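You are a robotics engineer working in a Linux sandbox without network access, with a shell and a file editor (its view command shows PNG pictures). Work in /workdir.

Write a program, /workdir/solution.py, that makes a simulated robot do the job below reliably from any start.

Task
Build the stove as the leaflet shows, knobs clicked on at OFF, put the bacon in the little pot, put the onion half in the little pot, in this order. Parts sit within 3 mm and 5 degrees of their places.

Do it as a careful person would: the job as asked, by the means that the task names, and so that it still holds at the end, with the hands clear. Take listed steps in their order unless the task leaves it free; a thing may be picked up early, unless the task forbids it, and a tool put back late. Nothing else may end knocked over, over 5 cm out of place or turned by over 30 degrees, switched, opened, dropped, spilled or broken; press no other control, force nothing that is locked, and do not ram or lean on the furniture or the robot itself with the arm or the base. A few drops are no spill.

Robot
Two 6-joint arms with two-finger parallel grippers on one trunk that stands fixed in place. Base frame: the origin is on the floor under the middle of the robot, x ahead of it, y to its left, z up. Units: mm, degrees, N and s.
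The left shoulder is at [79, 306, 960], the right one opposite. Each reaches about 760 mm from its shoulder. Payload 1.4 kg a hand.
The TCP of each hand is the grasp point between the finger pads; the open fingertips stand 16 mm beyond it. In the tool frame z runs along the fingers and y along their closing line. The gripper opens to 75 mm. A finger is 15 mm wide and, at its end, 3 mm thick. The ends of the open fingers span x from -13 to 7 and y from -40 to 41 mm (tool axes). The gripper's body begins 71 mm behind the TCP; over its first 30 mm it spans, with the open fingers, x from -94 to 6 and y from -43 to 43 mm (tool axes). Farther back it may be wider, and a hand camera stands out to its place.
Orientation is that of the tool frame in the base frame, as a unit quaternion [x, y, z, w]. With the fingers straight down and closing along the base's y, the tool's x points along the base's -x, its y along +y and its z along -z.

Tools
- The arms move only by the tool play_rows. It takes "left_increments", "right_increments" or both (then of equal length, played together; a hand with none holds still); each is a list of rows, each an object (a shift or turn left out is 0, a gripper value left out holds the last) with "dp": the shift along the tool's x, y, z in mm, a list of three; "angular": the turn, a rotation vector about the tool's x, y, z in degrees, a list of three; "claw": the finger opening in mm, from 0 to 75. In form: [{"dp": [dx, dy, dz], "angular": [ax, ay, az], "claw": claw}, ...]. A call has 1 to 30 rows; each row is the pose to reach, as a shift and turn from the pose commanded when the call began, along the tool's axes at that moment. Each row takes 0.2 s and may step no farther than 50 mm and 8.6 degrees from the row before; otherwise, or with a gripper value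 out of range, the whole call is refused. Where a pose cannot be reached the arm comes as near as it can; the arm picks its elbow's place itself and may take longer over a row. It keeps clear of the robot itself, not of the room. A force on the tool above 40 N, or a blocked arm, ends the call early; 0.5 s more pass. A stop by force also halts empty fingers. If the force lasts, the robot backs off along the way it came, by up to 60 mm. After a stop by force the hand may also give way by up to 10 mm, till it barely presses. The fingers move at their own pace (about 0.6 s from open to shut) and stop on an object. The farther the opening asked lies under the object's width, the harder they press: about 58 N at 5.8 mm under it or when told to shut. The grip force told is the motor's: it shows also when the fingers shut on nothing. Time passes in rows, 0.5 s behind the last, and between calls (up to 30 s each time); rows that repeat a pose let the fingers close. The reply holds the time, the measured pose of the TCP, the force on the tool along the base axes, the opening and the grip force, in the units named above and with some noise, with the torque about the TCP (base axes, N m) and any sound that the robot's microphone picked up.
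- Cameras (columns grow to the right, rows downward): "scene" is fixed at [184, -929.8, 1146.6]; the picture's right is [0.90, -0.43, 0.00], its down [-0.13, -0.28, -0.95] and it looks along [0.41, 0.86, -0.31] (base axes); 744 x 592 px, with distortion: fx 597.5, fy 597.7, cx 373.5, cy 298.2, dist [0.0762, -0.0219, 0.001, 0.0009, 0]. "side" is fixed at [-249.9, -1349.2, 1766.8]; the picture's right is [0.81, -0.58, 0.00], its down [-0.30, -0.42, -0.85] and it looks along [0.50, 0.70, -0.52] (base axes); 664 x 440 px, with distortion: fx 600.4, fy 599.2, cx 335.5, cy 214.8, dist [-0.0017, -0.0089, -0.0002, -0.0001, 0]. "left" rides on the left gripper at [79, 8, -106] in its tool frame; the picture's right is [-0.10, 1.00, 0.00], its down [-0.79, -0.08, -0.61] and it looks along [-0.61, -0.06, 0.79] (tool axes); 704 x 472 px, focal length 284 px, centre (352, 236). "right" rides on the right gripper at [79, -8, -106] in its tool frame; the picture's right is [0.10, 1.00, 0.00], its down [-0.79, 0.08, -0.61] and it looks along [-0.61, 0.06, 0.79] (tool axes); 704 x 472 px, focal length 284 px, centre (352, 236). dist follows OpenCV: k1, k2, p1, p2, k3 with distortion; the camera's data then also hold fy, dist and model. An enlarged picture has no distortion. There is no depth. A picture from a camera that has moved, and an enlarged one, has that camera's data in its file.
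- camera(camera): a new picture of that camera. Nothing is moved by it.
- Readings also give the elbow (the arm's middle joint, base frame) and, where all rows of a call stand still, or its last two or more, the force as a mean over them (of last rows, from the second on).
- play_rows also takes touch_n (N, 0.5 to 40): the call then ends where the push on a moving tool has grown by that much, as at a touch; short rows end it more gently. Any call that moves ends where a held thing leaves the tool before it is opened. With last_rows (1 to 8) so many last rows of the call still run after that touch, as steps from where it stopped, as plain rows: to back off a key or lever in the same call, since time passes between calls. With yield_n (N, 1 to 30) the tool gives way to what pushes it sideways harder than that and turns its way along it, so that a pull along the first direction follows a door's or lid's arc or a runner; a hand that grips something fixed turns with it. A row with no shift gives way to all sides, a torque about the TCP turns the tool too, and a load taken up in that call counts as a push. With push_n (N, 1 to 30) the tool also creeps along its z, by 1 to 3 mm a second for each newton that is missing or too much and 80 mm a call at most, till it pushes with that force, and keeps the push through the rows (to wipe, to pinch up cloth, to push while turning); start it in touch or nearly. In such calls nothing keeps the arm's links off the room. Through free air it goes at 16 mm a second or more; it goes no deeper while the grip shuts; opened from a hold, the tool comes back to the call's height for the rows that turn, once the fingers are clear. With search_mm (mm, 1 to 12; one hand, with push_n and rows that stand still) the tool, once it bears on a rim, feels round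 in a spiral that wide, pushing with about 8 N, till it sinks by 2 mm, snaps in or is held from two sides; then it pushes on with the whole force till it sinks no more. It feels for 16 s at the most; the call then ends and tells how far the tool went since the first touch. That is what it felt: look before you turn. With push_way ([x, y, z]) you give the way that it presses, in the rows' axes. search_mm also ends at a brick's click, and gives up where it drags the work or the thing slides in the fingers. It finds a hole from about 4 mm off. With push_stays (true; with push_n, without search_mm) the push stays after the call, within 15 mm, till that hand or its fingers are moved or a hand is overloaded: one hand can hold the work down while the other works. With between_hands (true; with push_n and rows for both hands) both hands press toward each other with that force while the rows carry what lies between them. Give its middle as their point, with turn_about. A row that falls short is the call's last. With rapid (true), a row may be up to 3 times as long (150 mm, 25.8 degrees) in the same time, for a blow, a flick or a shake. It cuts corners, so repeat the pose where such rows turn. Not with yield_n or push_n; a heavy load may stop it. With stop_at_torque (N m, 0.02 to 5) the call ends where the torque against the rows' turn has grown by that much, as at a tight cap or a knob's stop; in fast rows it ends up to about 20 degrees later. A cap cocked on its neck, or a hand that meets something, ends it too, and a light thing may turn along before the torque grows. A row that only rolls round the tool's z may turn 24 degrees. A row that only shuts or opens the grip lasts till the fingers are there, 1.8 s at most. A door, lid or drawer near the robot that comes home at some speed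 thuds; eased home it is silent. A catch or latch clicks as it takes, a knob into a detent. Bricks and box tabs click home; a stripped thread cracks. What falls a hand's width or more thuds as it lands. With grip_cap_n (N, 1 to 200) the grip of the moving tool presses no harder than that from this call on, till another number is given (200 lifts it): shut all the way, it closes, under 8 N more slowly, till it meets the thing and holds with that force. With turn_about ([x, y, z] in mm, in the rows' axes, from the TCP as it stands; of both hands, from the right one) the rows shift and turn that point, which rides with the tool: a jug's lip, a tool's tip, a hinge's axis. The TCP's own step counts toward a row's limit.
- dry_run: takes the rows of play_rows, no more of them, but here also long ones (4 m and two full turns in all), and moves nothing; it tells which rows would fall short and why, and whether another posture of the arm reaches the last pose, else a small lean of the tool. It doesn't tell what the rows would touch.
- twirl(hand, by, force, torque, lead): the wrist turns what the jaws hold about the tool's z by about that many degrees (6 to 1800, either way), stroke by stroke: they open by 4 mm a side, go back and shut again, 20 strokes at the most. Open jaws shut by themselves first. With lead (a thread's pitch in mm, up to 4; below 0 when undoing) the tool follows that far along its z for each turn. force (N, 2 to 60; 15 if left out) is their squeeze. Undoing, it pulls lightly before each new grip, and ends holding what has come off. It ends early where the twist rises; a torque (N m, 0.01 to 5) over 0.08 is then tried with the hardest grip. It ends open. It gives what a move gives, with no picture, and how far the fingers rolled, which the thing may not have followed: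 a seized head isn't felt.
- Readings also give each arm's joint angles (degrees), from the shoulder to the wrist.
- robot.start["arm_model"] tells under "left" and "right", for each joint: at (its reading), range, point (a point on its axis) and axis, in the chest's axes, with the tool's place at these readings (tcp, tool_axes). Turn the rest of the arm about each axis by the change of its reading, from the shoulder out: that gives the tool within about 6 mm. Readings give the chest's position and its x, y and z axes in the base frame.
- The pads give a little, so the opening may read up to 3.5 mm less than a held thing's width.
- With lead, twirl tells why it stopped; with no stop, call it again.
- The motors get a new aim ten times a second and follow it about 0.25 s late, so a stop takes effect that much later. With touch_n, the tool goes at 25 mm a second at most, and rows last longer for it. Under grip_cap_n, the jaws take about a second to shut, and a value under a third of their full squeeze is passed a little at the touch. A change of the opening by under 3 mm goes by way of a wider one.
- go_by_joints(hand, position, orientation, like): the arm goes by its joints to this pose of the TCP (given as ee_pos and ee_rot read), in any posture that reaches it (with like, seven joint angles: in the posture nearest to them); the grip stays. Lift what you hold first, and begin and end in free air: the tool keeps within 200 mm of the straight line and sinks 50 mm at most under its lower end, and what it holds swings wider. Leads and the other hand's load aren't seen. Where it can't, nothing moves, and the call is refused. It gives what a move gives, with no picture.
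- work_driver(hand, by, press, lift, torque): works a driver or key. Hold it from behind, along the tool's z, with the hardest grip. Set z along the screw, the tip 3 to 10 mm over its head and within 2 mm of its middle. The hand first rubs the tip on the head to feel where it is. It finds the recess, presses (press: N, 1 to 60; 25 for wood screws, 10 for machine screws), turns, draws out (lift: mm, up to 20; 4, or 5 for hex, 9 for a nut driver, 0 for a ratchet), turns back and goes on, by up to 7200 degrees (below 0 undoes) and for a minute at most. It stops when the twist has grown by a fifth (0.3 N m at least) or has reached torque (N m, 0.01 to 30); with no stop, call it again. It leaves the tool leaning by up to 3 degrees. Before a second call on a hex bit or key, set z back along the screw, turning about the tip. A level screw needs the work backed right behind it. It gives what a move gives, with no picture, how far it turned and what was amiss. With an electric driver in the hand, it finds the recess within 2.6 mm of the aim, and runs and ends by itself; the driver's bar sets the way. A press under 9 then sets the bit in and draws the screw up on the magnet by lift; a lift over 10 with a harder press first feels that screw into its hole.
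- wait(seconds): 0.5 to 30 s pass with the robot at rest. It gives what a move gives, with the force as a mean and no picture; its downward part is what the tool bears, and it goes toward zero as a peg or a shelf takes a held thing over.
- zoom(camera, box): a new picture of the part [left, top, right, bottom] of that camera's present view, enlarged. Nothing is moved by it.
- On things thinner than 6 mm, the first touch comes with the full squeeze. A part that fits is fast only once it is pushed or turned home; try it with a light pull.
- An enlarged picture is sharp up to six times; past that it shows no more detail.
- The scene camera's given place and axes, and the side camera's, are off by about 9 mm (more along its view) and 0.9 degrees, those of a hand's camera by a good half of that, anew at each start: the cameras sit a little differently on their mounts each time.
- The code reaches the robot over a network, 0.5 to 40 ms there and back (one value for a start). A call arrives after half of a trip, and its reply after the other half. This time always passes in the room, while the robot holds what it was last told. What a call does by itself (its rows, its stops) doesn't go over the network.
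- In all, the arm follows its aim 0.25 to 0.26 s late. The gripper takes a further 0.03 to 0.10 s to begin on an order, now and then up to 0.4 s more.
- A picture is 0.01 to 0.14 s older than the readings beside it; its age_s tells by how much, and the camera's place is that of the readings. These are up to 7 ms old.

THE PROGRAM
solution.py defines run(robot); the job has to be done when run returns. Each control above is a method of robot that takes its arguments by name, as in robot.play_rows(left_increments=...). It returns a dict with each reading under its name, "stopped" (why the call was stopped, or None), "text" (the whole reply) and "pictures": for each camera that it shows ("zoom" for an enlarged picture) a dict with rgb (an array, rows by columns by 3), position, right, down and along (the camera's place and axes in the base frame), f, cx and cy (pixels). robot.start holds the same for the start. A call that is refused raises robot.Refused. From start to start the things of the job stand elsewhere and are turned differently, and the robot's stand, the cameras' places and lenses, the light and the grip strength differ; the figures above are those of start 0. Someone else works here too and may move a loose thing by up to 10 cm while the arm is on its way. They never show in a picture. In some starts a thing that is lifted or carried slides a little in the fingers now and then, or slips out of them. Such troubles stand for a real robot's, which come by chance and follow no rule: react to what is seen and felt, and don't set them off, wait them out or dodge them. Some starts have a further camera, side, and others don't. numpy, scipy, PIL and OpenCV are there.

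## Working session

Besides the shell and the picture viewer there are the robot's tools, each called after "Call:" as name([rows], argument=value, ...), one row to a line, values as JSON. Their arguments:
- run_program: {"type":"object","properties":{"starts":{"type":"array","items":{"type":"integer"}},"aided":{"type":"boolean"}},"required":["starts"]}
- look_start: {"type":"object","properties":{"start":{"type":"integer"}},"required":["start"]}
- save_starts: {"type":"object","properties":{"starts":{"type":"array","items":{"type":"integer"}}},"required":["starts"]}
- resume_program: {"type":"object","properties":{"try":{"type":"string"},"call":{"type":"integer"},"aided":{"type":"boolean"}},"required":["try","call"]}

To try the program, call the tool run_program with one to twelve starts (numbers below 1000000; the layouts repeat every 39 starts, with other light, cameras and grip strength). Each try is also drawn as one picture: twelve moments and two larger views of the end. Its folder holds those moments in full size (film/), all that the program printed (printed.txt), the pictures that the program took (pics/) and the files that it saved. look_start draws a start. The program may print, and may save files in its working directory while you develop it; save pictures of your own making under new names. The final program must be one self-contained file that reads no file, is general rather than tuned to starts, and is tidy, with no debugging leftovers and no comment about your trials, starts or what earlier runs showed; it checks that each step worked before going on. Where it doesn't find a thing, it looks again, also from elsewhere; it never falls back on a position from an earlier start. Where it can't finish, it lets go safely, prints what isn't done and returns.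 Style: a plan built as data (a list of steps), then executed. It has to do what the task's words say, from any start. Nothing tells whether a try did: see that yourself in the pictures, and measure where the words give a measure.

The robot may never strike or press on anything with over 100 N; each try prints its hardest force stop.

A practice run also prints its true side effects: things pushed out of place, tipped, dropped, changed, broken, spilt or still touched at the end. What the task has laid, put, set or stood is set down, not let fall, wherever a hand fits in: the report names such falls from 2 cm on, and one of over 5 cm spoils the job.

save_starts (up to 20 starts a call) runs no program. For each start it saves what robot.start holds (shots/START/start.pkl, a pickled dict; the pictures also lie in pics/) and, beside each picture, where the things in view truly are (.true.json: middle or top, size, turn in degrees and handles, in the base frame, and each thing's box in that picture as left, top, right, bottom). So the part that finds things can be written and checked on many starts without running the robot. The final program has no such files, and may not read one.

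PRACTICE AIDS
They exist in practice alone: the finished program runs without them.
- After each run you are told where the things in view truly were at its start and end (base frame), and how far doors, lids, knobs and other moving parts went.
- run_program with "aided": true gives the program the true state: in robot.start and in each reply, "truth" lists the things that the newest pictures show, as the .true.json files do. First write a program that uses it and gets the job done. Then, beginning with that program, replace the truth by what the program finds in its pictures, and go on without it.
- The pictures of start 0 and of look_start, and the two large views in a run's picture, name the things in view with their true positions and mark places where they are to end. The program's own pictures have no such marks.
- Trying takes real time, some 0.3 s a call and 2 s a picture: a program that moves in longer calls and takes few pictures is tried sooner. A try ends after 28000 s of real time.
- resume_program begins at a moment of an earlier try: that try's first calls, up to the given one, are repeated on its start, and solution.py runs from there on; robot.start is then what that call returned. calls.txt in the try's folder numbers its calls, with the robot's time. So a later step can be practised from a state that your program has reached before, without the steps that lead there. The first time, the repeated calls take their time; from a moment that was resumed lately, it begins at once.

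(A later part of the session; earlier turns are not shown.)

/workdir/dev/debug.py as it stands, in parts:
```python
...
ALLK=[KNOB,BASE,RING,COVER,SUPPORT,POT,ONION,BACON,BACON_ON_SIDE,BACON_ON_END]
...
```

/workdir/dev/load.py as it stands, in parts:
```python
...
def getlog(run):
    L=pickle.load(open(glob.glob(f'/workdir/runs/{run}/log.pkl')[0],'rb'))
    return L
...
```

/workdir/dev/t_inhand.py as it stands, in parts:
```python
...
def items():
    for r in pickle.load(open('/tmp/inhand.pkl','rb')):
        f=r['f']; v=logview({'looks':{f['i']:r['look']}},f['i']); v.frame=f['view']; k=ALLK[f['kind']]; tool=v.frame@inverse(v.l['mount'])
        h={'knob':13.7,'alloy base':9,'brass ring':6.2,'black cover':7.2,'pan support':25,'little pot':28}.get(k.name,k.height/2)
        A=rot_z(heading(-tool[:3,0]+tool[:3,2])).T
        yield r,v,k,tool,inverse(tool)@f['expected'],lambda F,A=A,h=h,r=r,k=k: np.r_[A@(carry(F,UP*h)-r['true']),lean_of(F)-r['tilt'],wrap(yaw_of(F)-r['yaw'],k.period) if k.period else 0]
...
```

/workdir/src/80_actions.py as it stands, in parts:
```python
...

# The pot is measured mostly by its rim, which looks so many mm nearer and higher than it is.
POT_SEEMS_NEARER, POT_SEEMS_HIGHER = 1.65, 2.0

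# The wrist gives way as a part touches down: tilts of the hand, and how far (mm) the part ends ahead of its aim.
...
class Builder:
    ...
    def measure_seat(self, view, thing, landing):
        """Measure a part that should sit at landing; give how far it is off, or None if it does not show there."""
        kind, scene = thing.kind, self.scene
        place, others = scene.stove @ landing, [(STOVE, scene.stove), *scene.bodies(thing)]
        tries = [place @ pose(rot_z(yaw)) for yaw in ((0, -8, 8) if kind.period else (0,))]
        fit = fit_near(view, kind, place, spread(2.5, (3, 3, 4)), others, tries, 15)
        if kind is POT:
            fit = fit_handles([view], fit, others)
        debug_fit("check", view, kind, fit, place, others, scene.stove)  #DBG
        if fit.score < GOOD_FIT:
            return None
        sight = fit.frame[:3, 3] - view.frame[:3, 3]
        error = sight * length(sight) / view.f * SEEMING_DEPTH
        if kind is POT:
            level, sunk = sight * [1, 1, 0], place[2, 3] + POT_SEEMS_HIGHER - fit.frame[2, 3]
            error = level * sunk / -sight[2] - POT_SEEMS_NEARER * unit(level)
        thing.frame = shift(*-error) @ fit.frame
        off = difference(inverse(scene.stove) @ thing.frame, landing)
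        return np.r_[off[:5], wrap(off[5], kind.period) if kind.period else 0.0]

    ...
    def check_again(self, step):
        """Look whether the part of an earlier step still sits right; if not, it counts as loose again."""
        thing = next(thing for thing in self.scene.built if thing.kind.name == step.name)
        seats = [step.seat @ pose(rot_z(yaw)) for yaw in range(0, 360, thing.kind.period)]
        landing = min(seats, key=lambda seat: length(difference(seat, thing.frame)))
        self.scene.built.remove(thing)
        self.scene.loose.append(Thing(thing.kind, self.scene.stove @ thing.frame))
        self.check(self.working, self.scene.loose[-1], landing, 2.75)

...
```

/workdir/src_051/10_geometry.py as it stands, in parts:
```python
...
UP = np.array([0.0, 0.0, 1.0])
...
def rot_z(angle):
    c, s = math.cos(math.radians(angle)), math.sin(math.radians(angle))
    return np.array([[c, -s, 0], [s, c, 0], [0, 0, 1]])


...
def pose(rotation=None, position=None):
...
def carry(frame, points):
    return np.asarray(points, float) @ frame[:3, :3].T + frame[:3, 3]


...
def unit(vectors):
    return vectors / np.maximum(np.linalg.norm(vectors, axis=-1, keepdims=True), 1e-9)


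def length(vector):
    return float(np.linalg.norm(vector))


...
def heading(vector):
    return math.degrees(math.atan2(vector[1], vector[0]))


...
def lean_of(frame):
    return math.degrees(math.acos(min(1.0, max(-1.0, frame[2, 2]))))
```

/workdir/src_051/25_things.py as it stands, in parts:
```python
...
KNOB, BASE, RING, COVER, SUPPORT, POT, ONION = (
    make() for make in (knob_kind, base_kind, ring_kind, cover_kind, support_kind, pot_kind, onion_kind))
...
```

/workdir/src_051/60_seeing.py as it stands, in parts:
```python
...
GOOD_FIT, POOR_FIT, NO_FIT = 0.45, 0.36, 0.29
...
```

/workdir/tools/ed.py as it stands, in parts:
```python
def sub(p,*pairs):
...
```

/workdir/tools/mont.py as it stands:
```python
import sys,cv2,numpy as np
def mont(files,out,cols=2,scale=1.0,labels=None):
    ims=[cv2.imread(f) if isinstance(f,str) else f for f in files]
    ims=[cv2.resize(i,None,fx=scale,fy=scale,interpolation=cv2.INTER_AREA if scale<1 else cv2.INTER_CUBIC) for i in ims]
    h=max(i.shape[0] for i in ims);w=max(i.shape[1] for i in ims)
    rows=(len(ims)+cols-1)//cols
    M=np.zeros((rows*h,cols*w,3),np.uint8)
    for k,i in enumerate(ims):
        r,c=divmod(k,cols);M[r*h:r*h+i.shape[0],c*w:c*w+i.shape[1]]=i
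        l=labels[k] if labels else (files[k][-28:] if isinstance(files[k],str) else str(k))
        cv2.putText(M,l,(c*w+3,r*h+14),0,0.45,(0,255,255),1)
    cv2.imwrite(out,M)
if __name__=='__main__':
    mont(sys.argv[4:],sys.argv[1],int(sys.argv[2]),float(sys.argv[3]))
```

```bash
cd /workdir; export OMP_NUM_THREADS=1 OPENBLAS_NUM_THREADS=1; cat > dev/t_potchk5.py <<'EOF'
"""corrected pot measure against truth, by check"""
exec(open('/workdir/dev/load.py').read())
R=[]
for d in sorted(sum((glob.glob(f'/workdir/runs/{p}/log.pkl') for p in sys.argv[1:]),[])):
    run=d.split('/')[-2]; L=getlog(run); F=L['fits']; prev=None
    for n,f in enumerate(F):
        if f['what']!='check' or ALLK[f['kind']] is not POT or f['score']<GOOD_FIT: prev=None; continue
        l=L['looks'][f['i']]; T=l['truth'] or []; st=[t for t in T if t['name']=='table stove']; p=[t for t in T if t['name']=='little pot']
        if not st or not p or p[0]['tilt']>1: continue
        S=pose(rot_z(st[0]['yaw']),(*st[0]['centre'][:2],792)); true=(np.array(p[0]['centre'])-carry(S,(82,28,0)))[:2]
        sight=f['frame'][:3,3]-f['view'][:3,3]; level,sunk=sight*[1,1,0],f['expected'][2,3]+POT_SEEMS_HIGHER-f['frame'][2,3]
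        m=(f['frame'][:3,3]-(level*sunk/-sight[2]-POT_SEEMS_NEARER*unit(level))-f['expected'][:3,3])[:2]
        if length(true)>6: continue
        nominal=st[0]['yaw']%90==0 and st[0]['centre'][0]%5==0 and st[0]['centre'][1]%25==0
        k=0 if prev is None else prev+1; prev=k
        R.append(dict(run=run,i=f['i'],k=k,m=m,true=true,nominal=nominal,head=heading(sight),h=l['h'],raw=(f['frame']-f['expected'])[:3,3],lean=lean_of(f['frame']),sc=f['score'],f=f,look={x:y for x,y in l.items() if x!='truth'},S=S,food=any(t['name']=='bacon' and t['centre'][2]>830 for t in T)))
pickle.dump(R,open('/tmp/potchk5.pkl','wb'))
for nom in (True,False):
  for k in (0,1,2):
    Q=[r for r in R if r['nominal']==nom and r['k']==k]
    E=np.array([rot_z(r['head']).T[:2,:2]@(r['m']-r['true']) for r in Q]); B=np.array([r['m']-r['true'] for r in Q])
    print('nominal',nom,'view',k,len(Q),'sight-frame mean',E.mean(0),'sd',E.std(0),'base mean',B.mean(0),'max %.1f'%np.linalg.norm(E,axis=1).max())
for r in R:
    if length(r['m']-r['true'])>1.4: print(r['run'],r['i'],r['k'],r['nominal'],r['h'],'m',r['m'],'true',r['true'],'raw',r['raw'],'lean %.1f head %.0f'%(r['lean'],r['head']))
EOF
python dev/t_potchk5.py '035_*' '038_*' '039_*' '046_*' '047_*' '048_*' '050_*' '051_*'
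```

```text
nominal True view 0 123 sight-frame mean [-0.19  0.05] sd [0.66 0.4 ] base mean [-0.18 -0.08] max 1.8
nominal True view 1 45 sight-frame mean [-0.07 -0.01] sd [0.68 0.4 ] base mean [-0.07  0.02] max 1.6
nominal True view 2 10 sight-frame mean [-0.63  0.17] sd [0.88 0.38] base mean [-0.18 -0.54] max 2.3
nominal False view 0 85 sight-frame mean [-0.18  0.04] sd [0.7  0.62] base mean [-0.08 -0.13] max 2.0
nominal False view 1 30 sight-frame mean [0.07 0.2 ] sd [0.51 0.78] base mean [-0.05  0.2 ] max 2.1
nominal False view 2 9 sight-frame mean [-0.34  0.26] sd [0.78 0.61] base mean [0.1  0.09] max 1.6
035_start85 51 0 True right m [-3.44 -2.58] true [-2. -2.] raw [-2.41 -1.77 -0.44] lean 0.3 head 38
038_start167 65 1 True left m [-1.44  0.7 ] true [-3.  1.] raw [-1.9   0.55  0.04] lean 0.5 head 18
038_start167 73 1 True left m [-1.59  0.78] true [-3.  1.] raw [-1.91  0.68 -0.2 ] lean 0.5 head 18
038_start185 81 0 True right m [ 0.66 -1.51] true [ 2. -1.] raw [ 1.79 -0.96 -0.09] lean 0.6 head 26
038_start185 89 0 True right m [ 0.6  -1.47] true [ 2. -1.] raw [ 1.72 -0.93 -0.12] lean 0.5 head 26
038_start192 54 0 False left m [-1.77 -2.19] true [-1.48 -3.56] raw [-2.33 -2.07  0.51] lean 0.4 head -13
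038_start192 55 1 False left m [-2.03 -1.58] true [-1.48 -3.56] raw [-3.01 -1.97  1.25] lean 0.7 head 22
047_start341 80 2 True right m [-0.96 -3.36] true [ 0. -2.] raw [ 0.79 -1.1  -1.3 ] lean 0.6 head 52
047_start341 90 2 True right m [-1.37 -2.81] true [ 0. -1.] raw [ 0.62 -0.23 -1.53] lean 0.6 head 52
047_start341 93 0 True right m [-4.07 -1.07] true [-3.  0.] raw [-2.99 -0.52 -0.17] lean 0.7 head 27
048_start435 55 2 True right m [ 2.29 -0.35] true [3. 1.] raw [ 2.86  0.67 -0.09] lean 0.4 head 61
050_start495 58 0 False right m [0.64 0.73] true [1.57 2.5 ] raw [ 1.47  1.24 -0.32] lean 0.3 head 31
050_start495 65 0 False right m [0.57 0.82] true [1.57 2.5 ] raw [ 1.56  1.4  -0.45] lean 0.3 head 31
050_start497 56 0 True right m [-3.24  0.22] true [-2.  1.] raw [-1.98  0.85 -0.26] lean 0.6 head 26
050_start504 50 0 False left m [-0.88 -1.06] true [-1.48 -2.56] raw [-1.67 -0.88  0.8 ] lean 0.5 head -13
050_start504 51 1 False left m [-1.18 -0.8 ] true [-1.48 -2.56] raw [-2.56 -1.36  1.79] lean 0.9 head 22
050_start504 58 0 False left m [-0.88 -0.99] true [-1.48 -2.56] raw [-1.54 -0.85  0.61] lean 0.4 head -12
051_start507 61 0 False right m [-0.76  0.83] true [0.16 1.97] raw [0.09 1.27 0.17] lean 0.4 head 27
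051_start507 72 0 False right m [-1.73  1.46] true [-0.84  2.97] raw [-1.11  1.79  0.35] lean 0.4 head 27
051_start518 63 1 True left m [-1.56 -0.58] true [-3. -1.] raw [-1.74 -0.63 -0.45] lean 0.7 head 18
051_start518 71 1 True left m [-1.61 -0.24] true [-3. -1.] raw [-1.51 -0.21 -0.93] lean 0.9 head 18
051_start524 58 0 False left m [ 2.11 -0.82] true [1.57 0.5 ] raw [ 1.34 -0.46  0.55] lean 0.8 head -25
051_start524 66 0 False left m [ 1.76 -0.9 ] true [1.57 0.5 ] raw [ 0.9  -0.48  0.77] lean 0.2 head -26
051_start534 54 2 False right m [-1.78  0.92] true [-1.43  2.5 ] raw [-1.52  1.35  0.12] lean 0.4 head 59
051_start534 57 0 False right m [-0.31  0.28] true [0.57 1.5 ] raw [ 0.7   0.88 -0.44] lean 0.2 head 31
051_start534 64 0 False right m [-0.47  0.27] true [0.57 1.5 ] raw [ 0.38  0.78 -0.33] lean 0.2 head 31
051_start536 64 0 True right m [-0.58 -0.37] true [1. 0.] raw [ 0.92  0.39 -0.52] lean 0.5 head 27
051_start536 73 0 True right m [-0.78 -0.32] true [1. 0.] raw [ 0.81  0.47 -0.63] lean 0.6 head 27
051_start541 54 0 True left m [ 1.49 -1.45] true [1. 0.] raw [ 0.7  -1.18  0.55] lean 1.0 head -19
051_start541 62 0 True left m [ 1.31 -1.58] true [1. 0.] raw [ 0.49 -1.28  0.62] lean 0.9 head -20
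051_start545 57 0 False left m [ 1.23 -1.05] true [0.57 0.5 ] raw [ 0.55 -0.72  0.38] lean 0.2 head -26
```

```bash
cd /workdir; export OMP_NUM_THREADS=1 OPENBLAS_NUM_THREADS=1; cat > dev/t_potchk6.py <<'EOF'
exec(open('/workdir/dev/load.py').read())
R=pickle.load(open('/tmp/potchk5.pkl','rb'))
for nom in (True,False):
    Q=[r for r in R if r['nominal']==nom]
    M=np.array([rot_z(r['head']).T[:2,:2]@r['m'] for r in Q]); T=np.array([rot_z(r['head']).T[:2,:2]@r['true'] for r in Q])
    for a in (0,1): print(nom,'axis',a,'m on true',np.polyfit(T[:,a],M[:,a],1),'true on m',np.polyfit(M[:,a],T[:,a],1),'sd true',T[:,a].std().round(2))
    raw=np.array([np.r_[rot_z(r['head']).T[:2,:2]@(r['raw'][:2]-r['true']),r['raw'][2]] for r in Q])
    print('  raw along err on z',np.polyfit(raw[:,2],raw[:,0],1),'resid',(raw[:,0]-np.polyval(np.polyfit(raw[:,2],raw[:,0],1),raw[:,2])).std(),'raw sd',raw.std(0),'mean',raw.mean(0))
    E=M-T; print('  corrected err on z',np.polyfit(raw[:,2],E[:,0],1))
    for h in ('left','right'): 
        I=[r['h']==h for r in Q]; print('  ',h,sum(I),E[I].mean(0),E[I].std(0))
# groups
G=[]
for r in R:
    if r['k']==0: G.append([r])
    elif G and G[-1][-1]['run']==r['run']: G[-1].append(r)
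for n in (2,3):
    out=[]
    for g in G:
        if len(g)<n: continue
        g=g[:n]; row=[np.mean([r['m'] for r in g[-2:]],0)-g[0]['true']]
        for sa in (0.65,1.3,5):
            W=[rot_z(r['head'])[:2,:2]@np.diag([1/sa**2,1/.3**2])@rot_z(r['head'])[:2,:2].T for r in g]
            row.append(np.linalg.solve(sum(W),sum(w@r['m'] for w,r in zip(W,g)))-g[0]['true'])
        out.append((g[0]['nominal'],np.array(row)))
    for nom in (True,False):
        A=np.array([o for m,o in out if m==nom]); print(n,'views',nom,len(A),'rms',np.sqrt((A**2).sum(2).mean(0)))
print([np.round([r['head'] for r in g]) for g in G if len(g)==3][:8])
EOF
python dev/t_potchk6.py
```

```text
True axis 0 m on true [ 0.9 -0.2] true on m [0.9  0.15] sd true 1.56
True axis 1 m on true [0.9  0.03] true on m [ 1.   -0.04] sd true 1.24
  raw along err on z [-0.74  0.32] resid 0.5480855895559074 raw sd [0.65 0.4  0.46] mean [0.3  0.04 0.02]
  corrected err on z [ 0.31 -0.19]
   left 81 [0.13 0.02] [0.59 0.45]
   right 97 [-0.44  0.07] [0.66 0.35]
False axis 0 m on true [ 0.93 -0.11] true on m [0.89 0.15] sd true 1.57
False axis 1 m on true [0.78 0.2 ] true on m [ 1.02 -0.11] sd true 1.48
  raw along err on z [-0.89  0.15] resid 0.7827768460301495 raw sd [0.89 0.66 0.48] mean [0.05 0.1  0.12]
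  corrected err on z [ 0.43 -0.18]
   left 62 [0.17 0.36] [0.58 0.65]
   right 62 [-0.44 -0.17] [0.62 0.56]
2 views True 45 rms [0.83 0.76 0.7  0.7 ]
2 views False 30 rms [0.9  0.89 0.93 1.03]
3 views True 10 rms [0.87 0.68 0.54 0.48]
3 views False 9 rms [1.07 1.02 1.06 1.08]
[array([-10.,  22., -40.]), array([-19.,  12., -47.]), array([35.,  8., 62.]), array([34.,  7., 60.]), array([-13.,  22., -46.]), array([26.,  0., 52.]), array([27.,  0., 52.]), array([26.,  1., 50.])]
```

```bash
cd /workdir; export OMP_NUM_THREADS=1 OPENBLAS_NUM_THREADS=1; cat > dev/t_potchk7.py <<'EOF'
exec(open('/workdir/dev/load.py').read())
R=pickle.load(open('/tmp/potchk5.pkl','rb'))
X=[];Y=[];W=[]
for r in R:
    f=r['f']; s=f['frame'][:3,3]-f['view'][:3,3]; ratio=length(s[:2])/-s[2]; u=unit(s*[1,1,0])
    r['ratio'],r['u']=ratio,u[:2]; lean=(f['frame'][:3,2]-f['expected'][:3,2]); r['la'],r['lc']=57.3*lean@u,57.3*lean@np.cross(UP,u)
    X.append([ratio*r['raw'][2],ratio,1,r['la'],r['h']=='right',length(s)/100]); Y.append([u[:2]@(r['raw'][:2]-r['true']),np.cross(UP,u)[:2]@(r['raw'][:2]-r['true'])]); W.append(1 if r['nominal'] else .6)
X,Y,W=np.array(X,float),np.array(Y),np.array(W); N=W==1
print('ratio',np.percentile(X[:,1],[5,25,50,75,95]),'dist',np.percentile(X[:,5],[5,50,95]),'lean along',X[:,3].mean(),X[:,3].std())
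for cols in ([2],[0,2],[0,1,2],[0,2,3],[0,1,2,3],[0,1,2,3,4],[0,1,2,3,5]):
    c=np.linalg.lstsq(X[:,cols]*W[:,None],Y[:,0]*W,rcond=None)[0]; e=Y[:,0]-X[:,cols]@c; print(cols,c,'sd nominal %.2f other %.2f'%(e[N].std(),e[~N].std()))
lc=np.array([r['lc'] for r in R]); c=np.polyfit(lc[N],Y[N,1],1); print('across on lean',c,Y[N,1].std(),(Y[N,1]-np.polyval(c,lc[N])).std())
EOF
python dev/t_potchk7.py
```

```text
ratio [0.53 0.71 1.12 1.31 1.44] dist [2.64 2.78 3.4 ] lean along -0.036832847719538944 0.45393244346666145
[2] [0.25] sd nominal 0.65 other 0.89
[0, 2] [-0.77  0.28] sd nominal 0.54 other 0.77
[0, 1, 2] [-0.72  0.75 -0.51] sd nominal 0.53 other 0.64
[0, 2, 3] [-0.79  0.27  0.4 ] sd nominal 0.53 other 0.71
[0, 1, 2, 3] [-0.67  1.18 -0.96 -0.35] sd nominal 0.53 other 0.62
[0, 1, 2, 3, 4] [-0.65  1.12 -0.93 -0.36  0.07] sd nominal 0.52 other 0.62
[0, 1, 2, 3, 5] [-0.55  0.45 -3.27 -0.26  1.06] sd nominal 0.51 other 0.55
across on lean [0.31 0.11] 0.3980118347940012 0.39198450940551943
```

```bash
cd /workdir; export OMP_NUM_THREADS=1 OPENBLAS_NUM_THREADS=1; cat > dev/t_potchk8.py <<'EOF'
exec(open('/workdir/dev/load.py').read())
R=pickle.load(open('/tmp/potchk5.pkl','rb'))
for r in R:
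    f=r['f']; s=f['frame'][:3,3]-f['view'][:3,3]; level=s*[1,1,0]; sunk=1.05-r['raw'][2]
    r['m2']=(r['raw']-(0.72*level*sunk/-s[2]-0.5*unit(level)))[:2]; r['u']=unit(level)[:2]
G=[]
for r in R:
    if r['k']==0: G.append([r])
    elif G and G[-1][-1]['run']==r['run']: G[-1].append(r)
for n in (1,2,3):
    out=[]
    for g in G:
        if len(g)<n: continue
        g=g[:n]; row=[np.mean([r['m'] for r in g[-2:]],0),np.mean([r['m2'] for r in g[-2:]],0),np.mean([r['m2'] for r in g],0)]
        for k,last in ((.6,2),(.8,2),(.6,3),(.8,3),(.9,3)):
            W=[np.eye(2)-k*np.outer(r['u'],r['u']) for r in g[-last:]]
            row.append(np.linalg.solve(sum(W),sum(w@r['m2'] for w,r in zip(W,g[-last:]))))
        out.append((g[0]['nominal'],np.array(row)-g[0]['true']))
    for nom in (True,False):
        A=np.array([o for m,o in out if m==nom]); print(n,'views',nom,len(A),'rms',np.sqrt((A**2).sum(2).mean(0)),'max',np.linalg.norm(A,axis=2).max(0))
EOF
python dev/t_potchk8.py
```

```text
1 views True 123 rms [0.79 0.63 0.63 0.63 0.63 0.63 0.63 0.63] max [1.81 1.4  1.4  1.4  1.4  1.4  1.4  1.4 ]
1 views False 85 rms [0.95 0.86 0.86 0.86 0.86 0.86 0.86 0.86] max [2.  1.7 1.7 1.7 1.7 1.7 1.7 1.7]
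2 views True 45 rms [0.83 0.69 0.69 0.67 0.66 0.67 0.66 0.66] max [1.43 1.13 1.13 1.12 1.19 1.12 1.19 1.34]
2 views False 30 rms [0.9  0.95 0.95 0.95 0.95 0.95 0.95 0.96] max [1.73 1.82 1.82 1.87 1.92 1.87 1.92 1.98]
3 views True 10 rms [0.87 0.54 0.5  0.53 0.52 0.48 0.47 0.47] max [1.7  0.87 0.78 0.84 0.86 0.76 0.75 0.75]
3 views False 9 rms [1.07 1.14 1.06 1.14 1.14 1.06 1.06 1.07] max [1.71 1.86 1.77 1.95 2.01 1.84 1.91 1.98]
```

```bash
cd /workdir/tools && python - <<'EOF'
from ed import sub
sub('80_actions.py',
('''# The pot is measured mostly by its rim, which looks so many mm nearer and higher than it is.
POT_SEEMS_NEARER, POT_SEEMS_HIGHER = 1.65, 2.0
''','''# The pot is measured mostly by its rim, which looks so many mm nearer and higher than it is. Of an error in its
# height, this share lies along the line of sight.
POT_SEEMS_NEARER, POT_SEEMS_HIGHER, POT_DEPTH_SHARE = 0.5, 1.05, 0.72
'''),
('''error = level * sunk / -sight[2] - POT''','''error = POT_DEPTH_SHARE * level * sunk / -sight[2] - POT'''),
('landing, 2.75)','landing, 2.9)'))
EOF
cd ..
sed -n '/STEP put the little pot/,/STEP put the bacon/p' runs/051_start518/dbg.txt | cut -c1-170 | grep -v "   stove\|kept/slid"; grep -n "TROUBLE" -B12 runs/051_start524/dbg.txt | cut -c1-220 | grep -v "   stove\|kept/slid"
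```

```text
STEP put the little pot on the right support 503.67
 leg little pot right 7.14 tilt 44.00 final True [ 33.68  35.13 114.08  -6.73 112.69  27.63] [ 53.16  53.88  55.68  28.71  74.92 -14.77]
   inspect #53 little pot 0.65 218 [-1.62 -1.74  4.26 -0.67  0.67  0.  ] lean 0.68 z 749.82
 leg little pot right 4.79 tilt 44.00 final True [ 33.81  34.36 114.23  -5.89 113.11  27.44] [ 53.16  53.88  55.68  28.71  74.92 -14.77]
   take miss [ 0.57 -0.19  0.87 -0.2   0.01 -0.08]
   gripped 4.30 3.50 56.90 [ 1.01 -1.01  0.83 -0.63 -0.25 -0.07]
   in hand #54 little pot 0.56 180 [-2.81 -0.51  4.58 -3.43 -0.33 -3.29] lean 1.56 z 851.93
   REPLY stopped in row 11 (right hand): the arm was blocked; the commanded pose is now the measured one (stopped in row 11 (right hand): the arm was blocked; the command
   REPLY stopped in row 1 (right hand): the arm was blocked; the commanded pose is now the measured one (stopped in row 1 (right hand): the arm was blocked; the commanded
   line up [ 0.    0.02  0.   -1.67  0.06  0.  ]
   REPLY stopped in row 6 (right hand): the arm was blocked; the commanded pose is now the measured one (stopped in row 6 (right hand): the arm was blocked; the commanded
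   REPLY stopped in row 1 (right hand): the arm was blocked; the commanded pose is now the measured one (stopped in row 1 (right hand): the arm was blocked; the commanded
   line up [ 0.    0.    0.   -1.47  0.21  0.  ]
   REPLY stopped in row 6 (right hand): the arm was blocked; the commanded pose is now the measured one (stopped in row 6 (right hand): the arm was blocked; the commanded
   REPLY stopped in row 1 (right hand): the arm was blocked; the commanded pose is now the measured one (stopped in row 1 (right hand): the arm was blocked; the commanded
   line up [ 0.   -0.06  0.   -0.98  0.19  0.  ]
   REPLY stopped in row 6 (right hand): the arm was blocked; the commanded pose is now the measured one (stopped in row 6 (right hand): the arm was blocked; the commanded
   REPLY stopped in row 1 (right hand): the arm was blocked; the commanded pose is now the measured one (stopped in row 1 (right hand): the arm was blocked; the commanded
   line up [ 0.   -0.37  0.    0.71  0.    0.  ]
   REPLY stopped in row 6 (right hand): the arm was blocked; the commanded pose is now the measured one (stopped in row 6 (right hand): the arm was blocked; the commanded
   REPLY stopped in row 1 (right hand): the arm was blocked; the commanded pose is now the measured one (stopped in row 1 (right hand): the arm was blocked; the commanded
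   REPLY stopped in row 6 (right hand): the arm was blocked; the commanded pose is now the measured one (stopped in row 6 (right hand): the arm was blocked; the commanded
   REPLY stopped in row 1 (right hand): the arm was blocked; the commanded pose is now the measured one (stopped in row 1 (right hand): the arm was blocked; the commanded
   REPLY stopped in row 8 (right hand): the arm was blocked; the commanded pose is now the measured one (stopped in row 8 (right hand): the arm was blocked; the commanded
   REPLY stopped in row 1 (right hand): the arm was blocked; the commanded pose is now the measured one (stopped in row 1 (right hand): the arm was blocked; the commanded
   lowered [-1.42 -1.22 -3.43  0.49  0.64 -0.94] (0.40 2.20 0.60)
   in hand #55 little pot 0.57 179 [-0.39 -0.08  0.35  0.43 -0.71  0.18] lean 1.24 z 872.06
   REPLY stopped in row 9 (right hand): the arm was blocked; the commanded pose is now the measured one (stopped in row 9 (right hand): the arm was blocked; the commanded
   REPLY stopped in row 1 (right hand): the arm was blocked; the commanded pose is now the measured one (stopped in row 1 (right hand): the arm was blocked; the commanded
   line up [ 0.    0.59  0.   -2.96  0.8   0.  ]
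   REPLY stopped in row 6 (right hand): the arm was blocked; the commanded pose is now the measured one (stopped in row 6 (right hand): the arm was blocked; the commanded
   REPLY stopped in row 1 (right hand): the arm was blocked; the commanded pose is now the measured one (stopped in row 1 (right hand): the arm was blocked; the commanded
   line up [ 0.   -0.33  0.    0.98  0.28  0.  ]
   REPLY stopped in row 6 (right hand): the arm was blocked; the commanded pose is now the measured one (stopped in row 6 (right hand): the arm was blocked; the commanded
   line up [ 0.   -0.16  0.    0.57 -0.44  0.  ]
   REPLY stopped in row 5 (right hand): the arm was blocked; the commanded pose is now the measured one (stopped in row 5 (right hand): the arm was blocked; the commanded
   REPLY stopped in row 1 (right hand): the arm was blocked; the commanded pose is now the measured one (stopped in row 1 (right hand): the arm was blocked; the commanded
   line up [ 0.   -0.24  0.    0.22 -0.11  0.  ]
   REPLY stopped in row 5 (right hand): the arm was blocked; the commanded pose is now the measured one (stopped in row 5 (right hand): the arm was blocked; the commanded
   REPLY stopped in row 1 (right hand): the arm was blocked; the commanded pose is now the measured one (stopped in row 1 (right hand): the arm was blocked; the commanded
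   lowered [-0.26 -4.26  2.34 -0.35 -0.69 -0.82] (-0.80 -2.10 -6.00)
   lowered [-1.44 -3.31  1.61 -0.17 -0.38 -0.65] (-0.20 -1.40 -4.60)
   REPLY stopped in row 7 (right hand): the arm was blocked; the commanded pose is now the measured one (stopped in row 7 (right hand): the arm was blocked; the commanded
   REPLY stopped in row 1 (right hand): the arm was blocked; the commanded pose is now the measured one (stopped in row 1 (right hand): the arm was blocked; the commanded
   in hand #56 little pot 0.59 181 [-1.11  0.43  0.9  -0.14 -1.68 -0.08] lean 3.55 z 841.25
   line up [ 0.    2.46  0.    0.69 -0.16  0.  ]
   REPLY stopped in row 5 (right hand): the arm was blocked; the commanded pose is now the measured one (stopped in row 5 (right hand): the arm was blocked; the commanded
   REPLY stopped in row 1 (right hand): the arm was blocked; the commanded pose is now the measured one (stopped in row 1 (right hand): the arm was blocked; the commanded
   line up [ 0.    1.26  0.   -4.14  0.36  0.  ]
   REPLY stopped in row 6 (right hand): the arm was blocked; the commanded pose is now the measured one (stopped in row 6 (right hand): the arm was blocked; the commanded
   REPLY stopped in row 1 (right hand): the arm was blocked; the commanded pose is now the measured one (stopped in row 1 (right hand): the arm was blocked; the commanded
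   line up [ 0.    0.14  0.   -1.18  0.51  0.  ]
   REPLY stopped in row 6 (right hand): the arm was blocked; the commanded pose is now the measured one (stopped in row 6 (right hand): the arm was blocked; the commanded
   REPLY stopped in row 1 (right hand): the arm was blocked; the commanded pose is now the measured one (stopped in row 1 (right hand): the arm was blocked; the commanded
   line up [ 0.   -0.09  0.   -0.04  0.35  0.  ]
   REPLY stopped in row 6 (right hand): the arm was blocked; the commanded pose is now the measured one (stopped in row 6 (right hand): the arm was blocked; the commanded
   REPLY stopped in row 1 (right hand): the arm was blocked; the commanded pose is now the measured one (stopped in row 1 (right hand): the arm was blocked; the commanded
   REPLY stopped in row 6 (right hand): the arm was blocked; the commanded pose is now the measured one (stopped in row 6 (right hand): the arm was blocked; the commanded
   REPLY stopped in row 1 (right hand): the arm was blocked; the commanded pose is now the measured one (stopped in row 1 (right hand): the arm was blocked; the commanded
   REPLY stopped in row 8 (right hand): the arm was blocked; the commanded pose is now the measured one (stopped in row 8 (right hand): the arm was blocked; the commanded
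   REPLY stopped in row 1 (right hand): the arm was blocked; the commanded pose is now the measured one (stopped in row 1 (right hand): the arm was blocked; the commanded
   lowered [-6.55 -7.65 -2.27 -1.16  0.81 -0.51] (-1.30 -0.70 0.60)
   check #57 little pot 0.59 310 [ 3.91 -7.42  0.15 -0.2  -0.25 -2.96] lean 0.32 z 842.67
      TRUE little pot [ 4. -8.] z 870.00 yaw -3.00 tilt 0
   check #58 little pot 0.62 283 [  4.04  -7.25   0.33  -0.37   0.63 177.2 ] lean 0.47 z 843.10
      TRUE little pot [ 4. -8.] z 870.00 yaw -3.00 tilt 0
TROUBLE the little pot does not sit right
STEP put the little pot on the right support 664.41
 leg little pot left 3.24 tilt 8.00 final True [ 24.34  32.33  84.05  57.13  86.49 -19.11] [ 23.63  33.91  81.77  57.46  87.14 -17.09]
   inspect #59 little pot 0.65 305 [ 1.69  0.08 -0.2  -0.09 -0.98 -0.35] lean 0.64 z 842.91
 leg little pot left 0.92 tilt 0.00 final True [ 25.39  39.63  73.46  67.68  89.49 -18.7 ] [ 24.47  41.54  70.31  68.93  89.49 -16.47]
   take miss [ 2.35 -4.63  2.02 -0.43 -0.54 -0.55]
   take miss [-0.71 -0.27 -0.46  1.15  0.49 -0.58]
   gripped 5.90 3.50 57.30 [-0.26  0.45  0.44  1.59  0.58 -0.57]
   in hand #60 little pot 0.65 199 [-0.38 -2.49  1.92  1.44  0.65  1.87] lean 1.61 z 862.46
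   line up [0.   1.99 0.   0.99 1.18 0.  ]
   line up [ 0.    2.01  0.   -0.22  0.97  0.  ]
   line up [0.   2.08 0.   0.26 0.41 0.  ]
   line up [ 0.    2.04  0.    0.14 -0.18  0.  ]
   lowered [ 2.39 -0.65 -0.51  0.4   0.31 -0.87] (-2.40 1.60 -5.40)
   in hand #61 little pot 0.62 198 [ 0.11 -0.21 -0.1   0.11  0.07  0.09] lean 0.26 z 868.42
   line up [0.   2.   0.   0.89 0.04 0.  ]
   line up [0.   2.09 0.   0.07 0.04 0.  ]
   lowered [ 0.86 -1.11  2.82  0.12  0.22 -0.67] (-0.70 0.40 -4.40)
   lowered [-0.07 -1.16 -0.36  0.35  0.7  -0.68] (-5.80 2.40 -5.00)
   check #62 little pot 0.65 305 [ 1.01 -2.15 -0.19  0.63 -0.02  0.37] lean 0.63 z 842.84
      TRUE little pot [ 1. -3.] z 870.00 yaw 0.00 tilt 0
   check #63 little pot 0.63 292 [   0.66   -1.72   -0.45   -0.59    0.96 -179.39] lean 0.72 z 842.44
      TRUE little pot [ 1. -3.] z 870.00 yaw 0.00 tilt 0
STEP put the bacon in the little pot 727.58
132-   line up [ 0.    1.53  0.   -0.06 -0.25  0.  ]
133-   line up [ 0.    1.54  0.   -0.02 -0.07  0.  ]
134-   lowered [-1.05  0.07  0.34 -0.19  0.34  0.06] (-2.80 -0.70 1.80)
136-   check #30 brass ring 0.74 257 [-0.25 -0.51 -0.2   0.35 -0.06  0.  ] lean 0.36 z 811.30
137-      TRUE brass ring [-0.55 -1.56] z 815.00 yaw 0.00 tilt 0
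138-STEP put a brass ring on the right base 296.95
139- leg brass ring left 10.43 tilt 50.00 final True [ 66.61  57.73  71.34  21.45  64.86 -37.41] [ 18.33  20.72 132.42 -22.07  81.75  -6.42]
140-   inspect #31 brass ring 0.82 199 [-0.12 -0.2  -4.03  0.09  0.95 -0.98] lean 12.19 z 746.95
141- leg brass ring left 9.78 tilt 50.00 final True [ 66.28  58.8   69.71  22.83  63.49 -38.24] [ 18.33  20.35 132.31 -21.59  81.75  -6.42]
142-   REPLY None (left hand out of reach, approached as far as the arm can: row 9 (row 9: the arm would meet the robot's body; short by 5.0 mm and 0.0 degrees)) ()
143:TROUBLE the left arm did not get there: out of reach
144-STEP put a brass ring on the right base 308.34
145- leg brass ring left 16.69 tilt 50.00 final True [ 64.95  64.48  58.1   35.51  57.37 -49.07] [ 18.33  20.72 132.42 -22.07  81.75  -6.42]
146-   inspect #32 brass ring 0.81 193 [-0.24 -0.68  0.27 -0.03  0.12 -0.91] lean 12.12 z 747.23
147- leg brass ring left 15.55 tilt 50.00 final True [ 64.91  65.12  56.72  36.8   56.91 -50.07] [ 18.33  20.72 132.42 -22.07  81.75  -6.42]
148-   REPLY None (left hand out of reach, approached as far as the arm can: row 8 (row 8: the arm would meet the robot's body; short by 4.0 mm and 0.0 degrees)) ()
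149:TROUBLE the left arm did not get there: out of reach
```

```bash
cd /workdir; cat src/50_arm.py
```

```text
# ---------------------------------------------------------------- where the arms truly are

class Calibration:
    """A Kalman filter for the stove's place and for all that the motors' readings leave out.

    Each arm has 24 numbers: joint offsets, its footing, its tool's fitting, and offsets that hold for the
    present posture alone. Every sight of the stove corrects them, and the stove's top defines the level.
    """

    LASTING = [1, 1, 1, 3.5, 2.8, 2.8] + [6, 5, 2, 0.3, 1.0, 0.3] + [0.5, 0.5, 0.5, 0.2, 0.2, 0.15]
    PASSING = np.array([0.07, 0.06, 0.06, 0.1, 0.1, 0.09])
    STOVE_DOUBT = np.array([100.0, 100.0, 10.0, 20.0])

    def __init__(self):
        self.state = np.zeros(52)
        self.covariance = np.diag(np.r_[self.STOVE_DOUBT, np.tile(np.r_[self.LASTING, self.PASSING], 2)] ** 2)

    @staticmethod
    def share(side):
        return slice(4, 28) if side > 0 else slice(28, 52)

    def errors(self, side):
        return self.state[self.share(side)].reshape(4, 6)

    @property
    def stove(self):
        return pose(rot_z(self.state[3]), self.state[:3])

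    def put_stove(self, frame):
        """Forget where the stove stood and start from this pose."""
        self.state[:4] = *frame[:3, 3], yaw_of(frame)
        self.covariance[:4] = self.covariance[:, :4] = 0
        self.covariance[:4, :4] = np.diag(self.STOVE_DOUBT ** 2)

    def moved(self, side, travel):
        kept = 0.95 * math.exp(-travel / 25)
        passing = slice(self.share(side).stop - 6, self.share(side).stop)
        self.state[passing] *= kept
        self.covariance[passing] *= kept
        self.covariance[:, passing] *= kept
        self.covariance[passing, passing] += (1 - kept ** 2) * np.diag(self.PASSING ** 2)

    def sensitivity(self, view):
        """How the stove's pose as the view places it, less its estimate, changes with each number."""
        arm, point = view.arm, self.state[:3]
        joints = view.angles + arm.offsets
        tool, by_joints = arm.pose_of(joints), jacobian(arm.side, joints, point)
        result = np.zeros((6, 52))
        result[[0, 1, 2, 5], [0, 1, 2, 3]] = -1
        by_footing, by_fitting = lever(np.eye(3), point - shoulder(arm.side)), lever(tool[:3, :3], point - tool[:3, 3])
        result[:, self.share(arm.side)] = np.hstack([by_joints, by_footing, by_fitting, by_joints])
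        return result

    def doubt(self, view):
        """Covariance of where the stove will show in the view."""
        rates = self.sensitivity(view)
        return rates @ self.covariance @ rates.T

    def absorb(self, view, fit):
        seen, before = inverse(view.frame) @ fit.frame, self.state.copy()
        for _ in range(3):
            miss, rates = difference(view.arm.place(view).frame @ seen, self.stove), self.sensitivity(view)
            gain = self.covariance @ rates.T @ np.linalg.inv(rates @ self.covariance @ rates.T + 4 * fit.covariance)
            self.state = before - gain @ (miss - rates @ (self.state - before))
        self.covariance -= gain @ rates @ self.covariance
        self.covariance = (self.covariance + self.covariance.T) / 2
        view.arm.place(view)


# ---------------------------------------------------------------- moving an arm

class Trouble(Exception):
    """A step did not go as planned; the arm has to draw back and look again."""


class Arm:
    """One arm, steered joint by joint so that each joint's friction, play and sag can be made up for."""

    FRICTION, FRICTION_PER_TORQUE = np.array([0.3, 0.24, 0.33, 0.62, 0.67, 0.72]), np.array([0, 0.11, 0.09, 0.3, 0, 0])
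    BIAS = np.array([0.0, -0.14, -0.14, -0.04, 0.0, 0.0])
    PLAY = np.array([0.17, 0.05, 0.01, 0.02, 0.08, 0.06])
    SAG = np.array([0.0, 0.06, 0.0, 0.72, 0.68, 0.0])
    GIVE = np.array([0.72, 0.72, 0.72, 5.7, 5.7, 5.7])
    LEAST_STEP = np.array([0.12, 0.35, 0.5, 0.4, 0.3, 0.4])

    def __init__(self, robot, hand, calibration):
        self.robot, self.hand, self.side, self.calibration = robot, hand, SIDES[hand], calibration
        self.held, self.grip, self.heard, self.shunned = None, HOME, "", []
        self.slack, self.trim = np.zeros(6), np.zeros(6)
        self.order = self.motors = backward(self.side, self.reading(robot.start))
        self.width = robot.start[hand + "_width"]
        picture = robot.start["pictures"][hand]
        self.nominal_mount = inverse(self.reading(robot.start)) @ camera_frame(picture)
        self.mount = camera_mount(picture, self.nominal_mount, self.width)

    def reading(self, reply):
        return pose(Rotation.from_quat(reply[self.hand + "_ee_rot"]).as_matrix(), reply[self.hand + "_ee_pos"])

    def turned_to(self, motors):
        self.slack = np.clip(self.slack - (motors - self.motors), -self.PLAY, self.PLAY)
        self.motors = motors

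    @property
    def offsets(self):
        errors = self.calibration.errors(self.side)
        return errors[0] + errors[3]

    def burden(self, joints, push=0.0):
        """Torques from the held part's weight, and from pushing it down with so many newtons."""
        weight = self.held.kind.weight if self.held else 0.0
        return (weight - push) * load_torques(self.side, joints, self.grip[:3, 3])

    @property
    def angles(self):
        return self.motors + self.slack + self.SAG * (weight_torques(self.side, self.motors) + self.burden(self.motors))

    @property
    def joints(self):
        return self.angles + self.offsets

    @property
    def tool(self):
        return self.pose_of(self.joints)

    def ends(self):
        errors, foot = self.calibration.errors(self.side), pose(None, shoulder(self.side))
        return nudged(foot, errors[1]) @ inverse(foot), nudged(HOME, errors[2])

    def pose_of(self, joints):
        footing, fitting = self.ends()
        return footing @ forward(self.side, joints) @ fitting

    def joints_for(self, tools):
        footing, fitting = self.ends()
        return backward(self.side, inverse(footing) @ tools @ inverse(fitting))

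    def spare(self, joints):
        return np.minimum(spare_travel(joints - self.offsets), wrist_room(joints))

    def nearly(self, tool, pivot=None, least_bend=25):
        """Joints for a pose, with the tool leant outward, about itself or a pivot, by as much as it takes to reach."""
        about = shift(*tool[:3, 3] if pivot is None else pivot)
        axis = np.cross(unit((about[:3, 3] - shoulder(self.side)) * [1, 1, 0]), UP)
        angles = np.linspace(0, 35 if pivot is None else 50, 350)
        leans = np.tile(HOME, (len(angles), 1, 1))
        leans[:, :3, :3] = Rotation.from_rotvec(np.outer(angles, axis), True).as_matrix()
        joints = self.joints_for(about @ leans @ inverse(about) @ tool)
        motors = joints - self.offsets
        overbent = np.maximum(motors[:, 3] - HIGHEST[3], -wrist_room(joints))
        lacking = np.maximum(STRETCHED + least_bend - motors[:, 2], 0) + np.maximum(overbent, 0)
        return np.clip(motors[np.argmin(lacking)], LOWEST, HIGHEST) + self.offsets

    def stance(self, azimuth, distance, height, tilt, twist, pivot=None):
        """Joints for an easy pose given from the shoulder, with angles counted away from the other arm.

        To see a pivot that lies far away, the hand leans about it and backs off till the view is steep enough.
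        """
        place = shoulder(self.side) * [1, 1, 0] + rot_z(self.side * azimuth) @ [distance, 0, height]
        tool = pose(pointing(self.side * (azimuth + twist), tilt), place)
        if pivot is None:
            return self.nearly(tool, None, 36)

        def sight(joints):
            return carry(self.pose_of(joints), self.mount[:3, 3]) - pivot

        return min((self.nearly(shift(z=back) @ tool, pivot, 36) for back in range(0, 201, 25)),
                   key=lambda joints: length(sight(joints)) / 900 - unit(sight(joints))[2])

    def straight(self, tool, first, last, way=UP):
        """Joint waypoints on a line from a pose, from one distance along it to another."""
        distances = np.linspace(first, last, 2 + int(abs(last - first) / 15))
        return [self.nearly(shift(*way * distance) @ tool) for distance in distances]

    def aimed(self, point, target):
        """Joints that bring a point of the tool to a target by the shoulder and the wrist alone."""
        joints, used = self.joints, [1, 3, 4]
        for _ in range(3):
            now = carry(self.pose_of(joints), point)
            joints[used] += np.linalg.solve(jacobian(self.side, joints, now)[:3, used], target - now)
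        return joints

    def blend(self, motors, tool):
        """Take in a reading of the joints and one of the tool's pose."""
        rates = jacobian(self.side, motors, tool[:3, 3])
        miss = difference(tool, forward(self.side, motors))
        self.turned_to(motors + np.linalg.solve(rates.T @ rates + np.eye(6), rates.T @ miss))

    def call(self, control, **arguments):
        """Use a control that moves the arm, and take in the readings that it gives."""
        try:
            reply = control(**arguments)
        except self.robot.Refused as refusal:
            raise Trouble(f"the {self.hand} arm cannot move: {refusal}") from refusal
        before = self.motors
        self.blend(np.delete(reply[self.hand + "_joint angles"], 2), self.reading(reply))
        self.calibration.moved(self.side, np.abs(self.motors - before).sum())
        self.width = reply[self.hand + "_width"]
        self.heard += str(reply.get("heard", ""))
        self.reply = reply  #DBG
        return reply

    def anchor(self, motors):
        """Give the arm an order in absolute terms, from which all later rows count."""
        motors = np.clip(motors, LOWEST, HIGHEST)
        tool = forward(self.side, motors)
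        reply = self.call(self.robot.go_by_joints, hand=self.hand, like=np.insert(motors, 2, 0.0).tolist(),
                          position=tool[:3, 3].tolist(),
                          orientation=Rotation.from_matrix(tool[:3, :3]).as_quat().tolist())
        self.order = self.motors if reply["stopped"] else motors

    def rows_between(self, start, end):
        """The joint orders after start up to end, in steps that a row can take."""
        step = difference(forward(self.side, end), forward(self.side, start))
        if length(step[:3]) < 49.5 and length(step[3:]) < 8.5:
            return [end]
        middle = (start + end) / 2
        return self.rows_between(start, middle) + self.rows_between(middle, end)

    def send(self, orders, claw, **options):
        """Send joint orders as the rows of one call; give why it was stopped, if it was."""
        moves = [inverse(forward(self.side, self.order)) @ forward(self.side, order) for order in orders]
        rows = [{"dp": move[:3, 3].tolist(), "angular": turn_of(move[:3, :3]).tolist()} for move in moves]
        if claw is not None:
            rows[0]["claw"] = float(claw)
        reply = self.call(self.robot.play_rows, **{self.hand + "_increments": rows}, **options)
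        debug_play(self, reply)  #DBG
        if fell_short := re.search(r"as far as the arm can: row (\d+)", reply["text"]):
            self.order = [self.order, *orders][int(fell_short[1]) - 1]
            self.anchor(self.order)
            return "out of reach"
        self.order = self.motors if reply["stopped"] else orders[-1]
        return reply["stopped"]

    def play(self, orders, claw=None, endings=None, **options):
        """Play joint orders, one for each row. endings are the rows to add where a call ends on that order.

        An arm that merely rests behind its last order may be called blocked. That drops the order, and with it
        the pull that bears the load, so it is given again at once.
        """
        rows = []
        for order, following, ending in itertools.zip_longest(orders, orders[1:], endings or ()):
            rows += self.rows_between(rows[-1] if rows else self.order, order)
            if following is not None and len(rows) + len(self.rows_between(order, following)) <= 27:
                continue
            rows += ending or []
            stopped = self.send(rows, claw, **options)
            resting = re.search(rf"row {len(rows)} .*blocked", stopped or "")
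            if resting and self.lead_share(rows[-1], self.motors) < 1.25:
                stopped = self.send(rows[-1:], None, rapid=True)
                stopped = None if "blocked" in (stopped or "") else stopped
            if stopped:
                raise Trouble(f"the {self.hand} arm did not get there: {stopped}")
            rows = []

    def lead_share(self, order, motors):
        """How far an order lies ahead of the motors, as a share of the most that the controller takes."""
        ahead = difference(forward(self.side, order), forward(self.side, motors))
        return max(length(ahead[:3]) / 92, length(ahead[3:]) / 13.8)

    def follow(self, path, rest=1, push=0.0, **options):
        """Follow joint angles row by row, each joint ordered ahead by what its load and its friction will take.

        Where that is far ahead, a call ends on an order that only bears the load.
        """
        now, ways, orders, endings = self.joints, np.zeros(6), [], []
        for joints in path + path[-1:] * rest:
            moving = (np.sign(joints - now) * ways > 0) | (np.abs(joints - now) > 0.4 * self.LEAST_STEP)
            ways, now = np.where(moving, np.sign(joints - now), ways), np.where(moving, joints, now)
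            torques = weight_torques(self.side, now) + self.burden(now)
            motors = now - self.offsets - self.SAG * torques + np.where(ways, ways * self.PLAY, -self.slack)
            lead = self.BIAS + self.trim - self.GIVE * self.burden(now, push)
            bearing = motors + lead / max(1.0, self.lead_share(motors + lead, motors))
            orders.append(bearing + ways * (self.FRICTION + self.FRICTION_PER_TORQUE * np.abs(torques)))
            endings.append([orders[-1], orders[-1], bearing] * int(self.lead_share(orders[-1], motors) > 0.6))
        self.play(orders, endings=endings, **options)
        self.slack = np.where(ways, -ways * self.PLAY, self.slack)
        self.calibration.moved(self.side, np.abs(np.diff(path, axis=0)).sum())
        debug_follow(self, motors, ways, path, push)  #DBG

    def correct(self, joints):
        """Make a small move in free air; what the joints stay behind is added to the next orders."""
        asked = np.abs(joints - self.joints) > 0.4 * self.LEAST_STEP
        self.follow([joints])
        behind = np.clip((joints - self.joints) * asked, -2, 2)
        self.trim = np.clip(self.trim + 0.8 * (behind - np.clip(behind, -0.12, 0.12)), -4, 4)

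    def timed(self, waypoints, pace):
        """Rows along joint waypoints at pace mm a row, starting and ending gently.

        The nearer the elbow is to its stretch, the slower it has to turn, or it swings past its reading.
        """
        dense = np.vstack([np.linspace(a, b, 2 + int(np.abs(b - a).max() / 3), endpoint=False)
                           for a, b in zip(waypoints, waypoints[1:])] + [waypoints[-1]])
        tools = [forward(self.side, joints) for joints in dense]
        steps = np.array([difference(a, b) for a, b in zip(tools[1:], tools)])
        steps = np.maximum(np.linalg.norm(steps[:, :3], axis=1), 5.8 * np.linalg.norm(steps[:, 3:], axis=1))
        for_elbow = np.abs(np.diff(300 / np.maximum(dense[:, 2] - STRETCHED, 8)))
        rows = np.r_[0, np.cumsum(np.maximum(steps / pace, for_elbow) + 1e-6)]
        speeds = np.arange(math.ceil(rows[-1] + 1.5)) + 0.5
        speeds = np.minimum(np.minimum(speeds, speeds[::-1]) / 1.8, 1)
        marks = np.cumsum(speeds) / speeds.sum() * rows[-1]
        marks = np.r_[marks, np.full(3 * (dense[-1, 2] < 40), rows[-1])]
        return list(np.stack([np.interp(marks, rows, column) for column in dense.T], 1))

    def glide(self, *legs, **options):
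        """Move along legs, each given as (joint waypoints, pace)."""
        path = [self.joints]
        for waypoints, pace in legs:
            path += self.timed([path[-1], *waypoints], pace)
        self.follow(path[1:], **options)

    def place(self, view):
        view.frame = self.pose_of(view.angles + self.offsets) @ self.mount
        return view

    def look(self, at=None, size=None):
        """A picture from the hand: all of its view, or size mm round a point."""
        if size is None:
            reply = self.robot.camera(camera=self.hand)
        else:
            lens = self.robot.start["pictures"][self.hand]
            whole = np.array(lens["rgb"].shape[1::-1])
            local = carry(inverse(self.tool @ self.mount), at)
            half = whole / 2 * np.clip(lens["f"] * size / max(local[2], 1.0) / whole[1], 1 / 6, 1)
            middle = np.clip(local[:2] / max(local[2], 1.0) * lens["f"] + whole / 2, half, whole - half)
            box = np.r_[middle - half, middle + half].round().astype(int).tolist()
            reply = self.robot.zoom(camera=self.hand, box=box)
        picture = reply["pictures"][self.hand if size is None else "zoom"]
        self.blend(self.motors, camera_frame(picture) @ inverse(self.nominal_mount))
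        view = View(picture)
        view.arm, view.angles = self, self.angles
        view.blind = gripper_mask(self.place(view), self.tool, self.width)
        debug_look(self, view, picture, reply)  #DBG
        return view
```

```bash
cd /workdir; for r in runs/040_* runs/048_* runs/050_* runs/051_*; do n=$(grep -c "REPLY.*blocked" $r/dbg.txt); t=$(grep -c "TROUBLE" $r/dbg.txt); [ $n -gt 0 ] && echo $r layout $(( ${r##*start} % 39 )) blocked $n troubles $t $(grep " leg little pot" $r/dbg.txt | cut -d' ' -f5,8,10 | tr '\n' ';'); done; grep -h TROUBLE runs/048_*/dbg.txt runs/050_*/dbg.txt runs/051_*/dbg.txt | cut -c1-110 | sed 's/row [0-9]*/row N/' | sort | uniq -c | sort -rn
```

```text
runs/048_start431 layout 2 blocked 2 troubles 3 left 37.00 True;left 37.00 True;left 8.00 True;left 0.00 True;
runs/050_start497 layout 29 blocked 3 troubles 1 right 50.00 True;right 50.00 True;right 53.00 True;right 53.00 True;
runs/051_start509 layout 2 blocked 5 troubles 2 left 37.00 True;left 37.00 True;left 37.00 True;left 33.00 True;left 33.00 True;left 8.00 True;left 0.00 True;
runs/051_start518 layout 11 blocked 37 troubles 3 right 44.00 True;right 44.00 True;left 8.00 True;left 0.00 True;
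     13 TROUBLE the little pot does not sit right
      9 TROUBLE the black cover does not sit right
      3 TROUBLE the left arm did not get there: stopped in row N (left hand): the held thing left the tool; the comma
      3 TROUBLE the alloy base is not where it was
      2 TROUBLE the left arm did not get there: out of reach
      2 TROUBLE the knob is not where it was
      2 TROUBLE the fingers did not close on the alloy base
      1 TROUBLE the right arm did not get there: stopped in row N (right hand): the held thing left the tool; the comm
      1 TROUBLE the right arm did not get there: stopped in row N (right hand): the held thing left the tool; the com
      1 TROUBLE the pan support does not sit right
      1 TROUBLE the left arm did not get there: stopped in row N (left hand): the held thing left the tool; the comman
      1 TROUBLE the fingers did not get round the black cover
      1 TROUBLE the fingers did not get round the bacon
      1 TROUBLE the brass ring does not go down on its place
      1 TROUBLE the bacon does not show in the hand as it was taken
```

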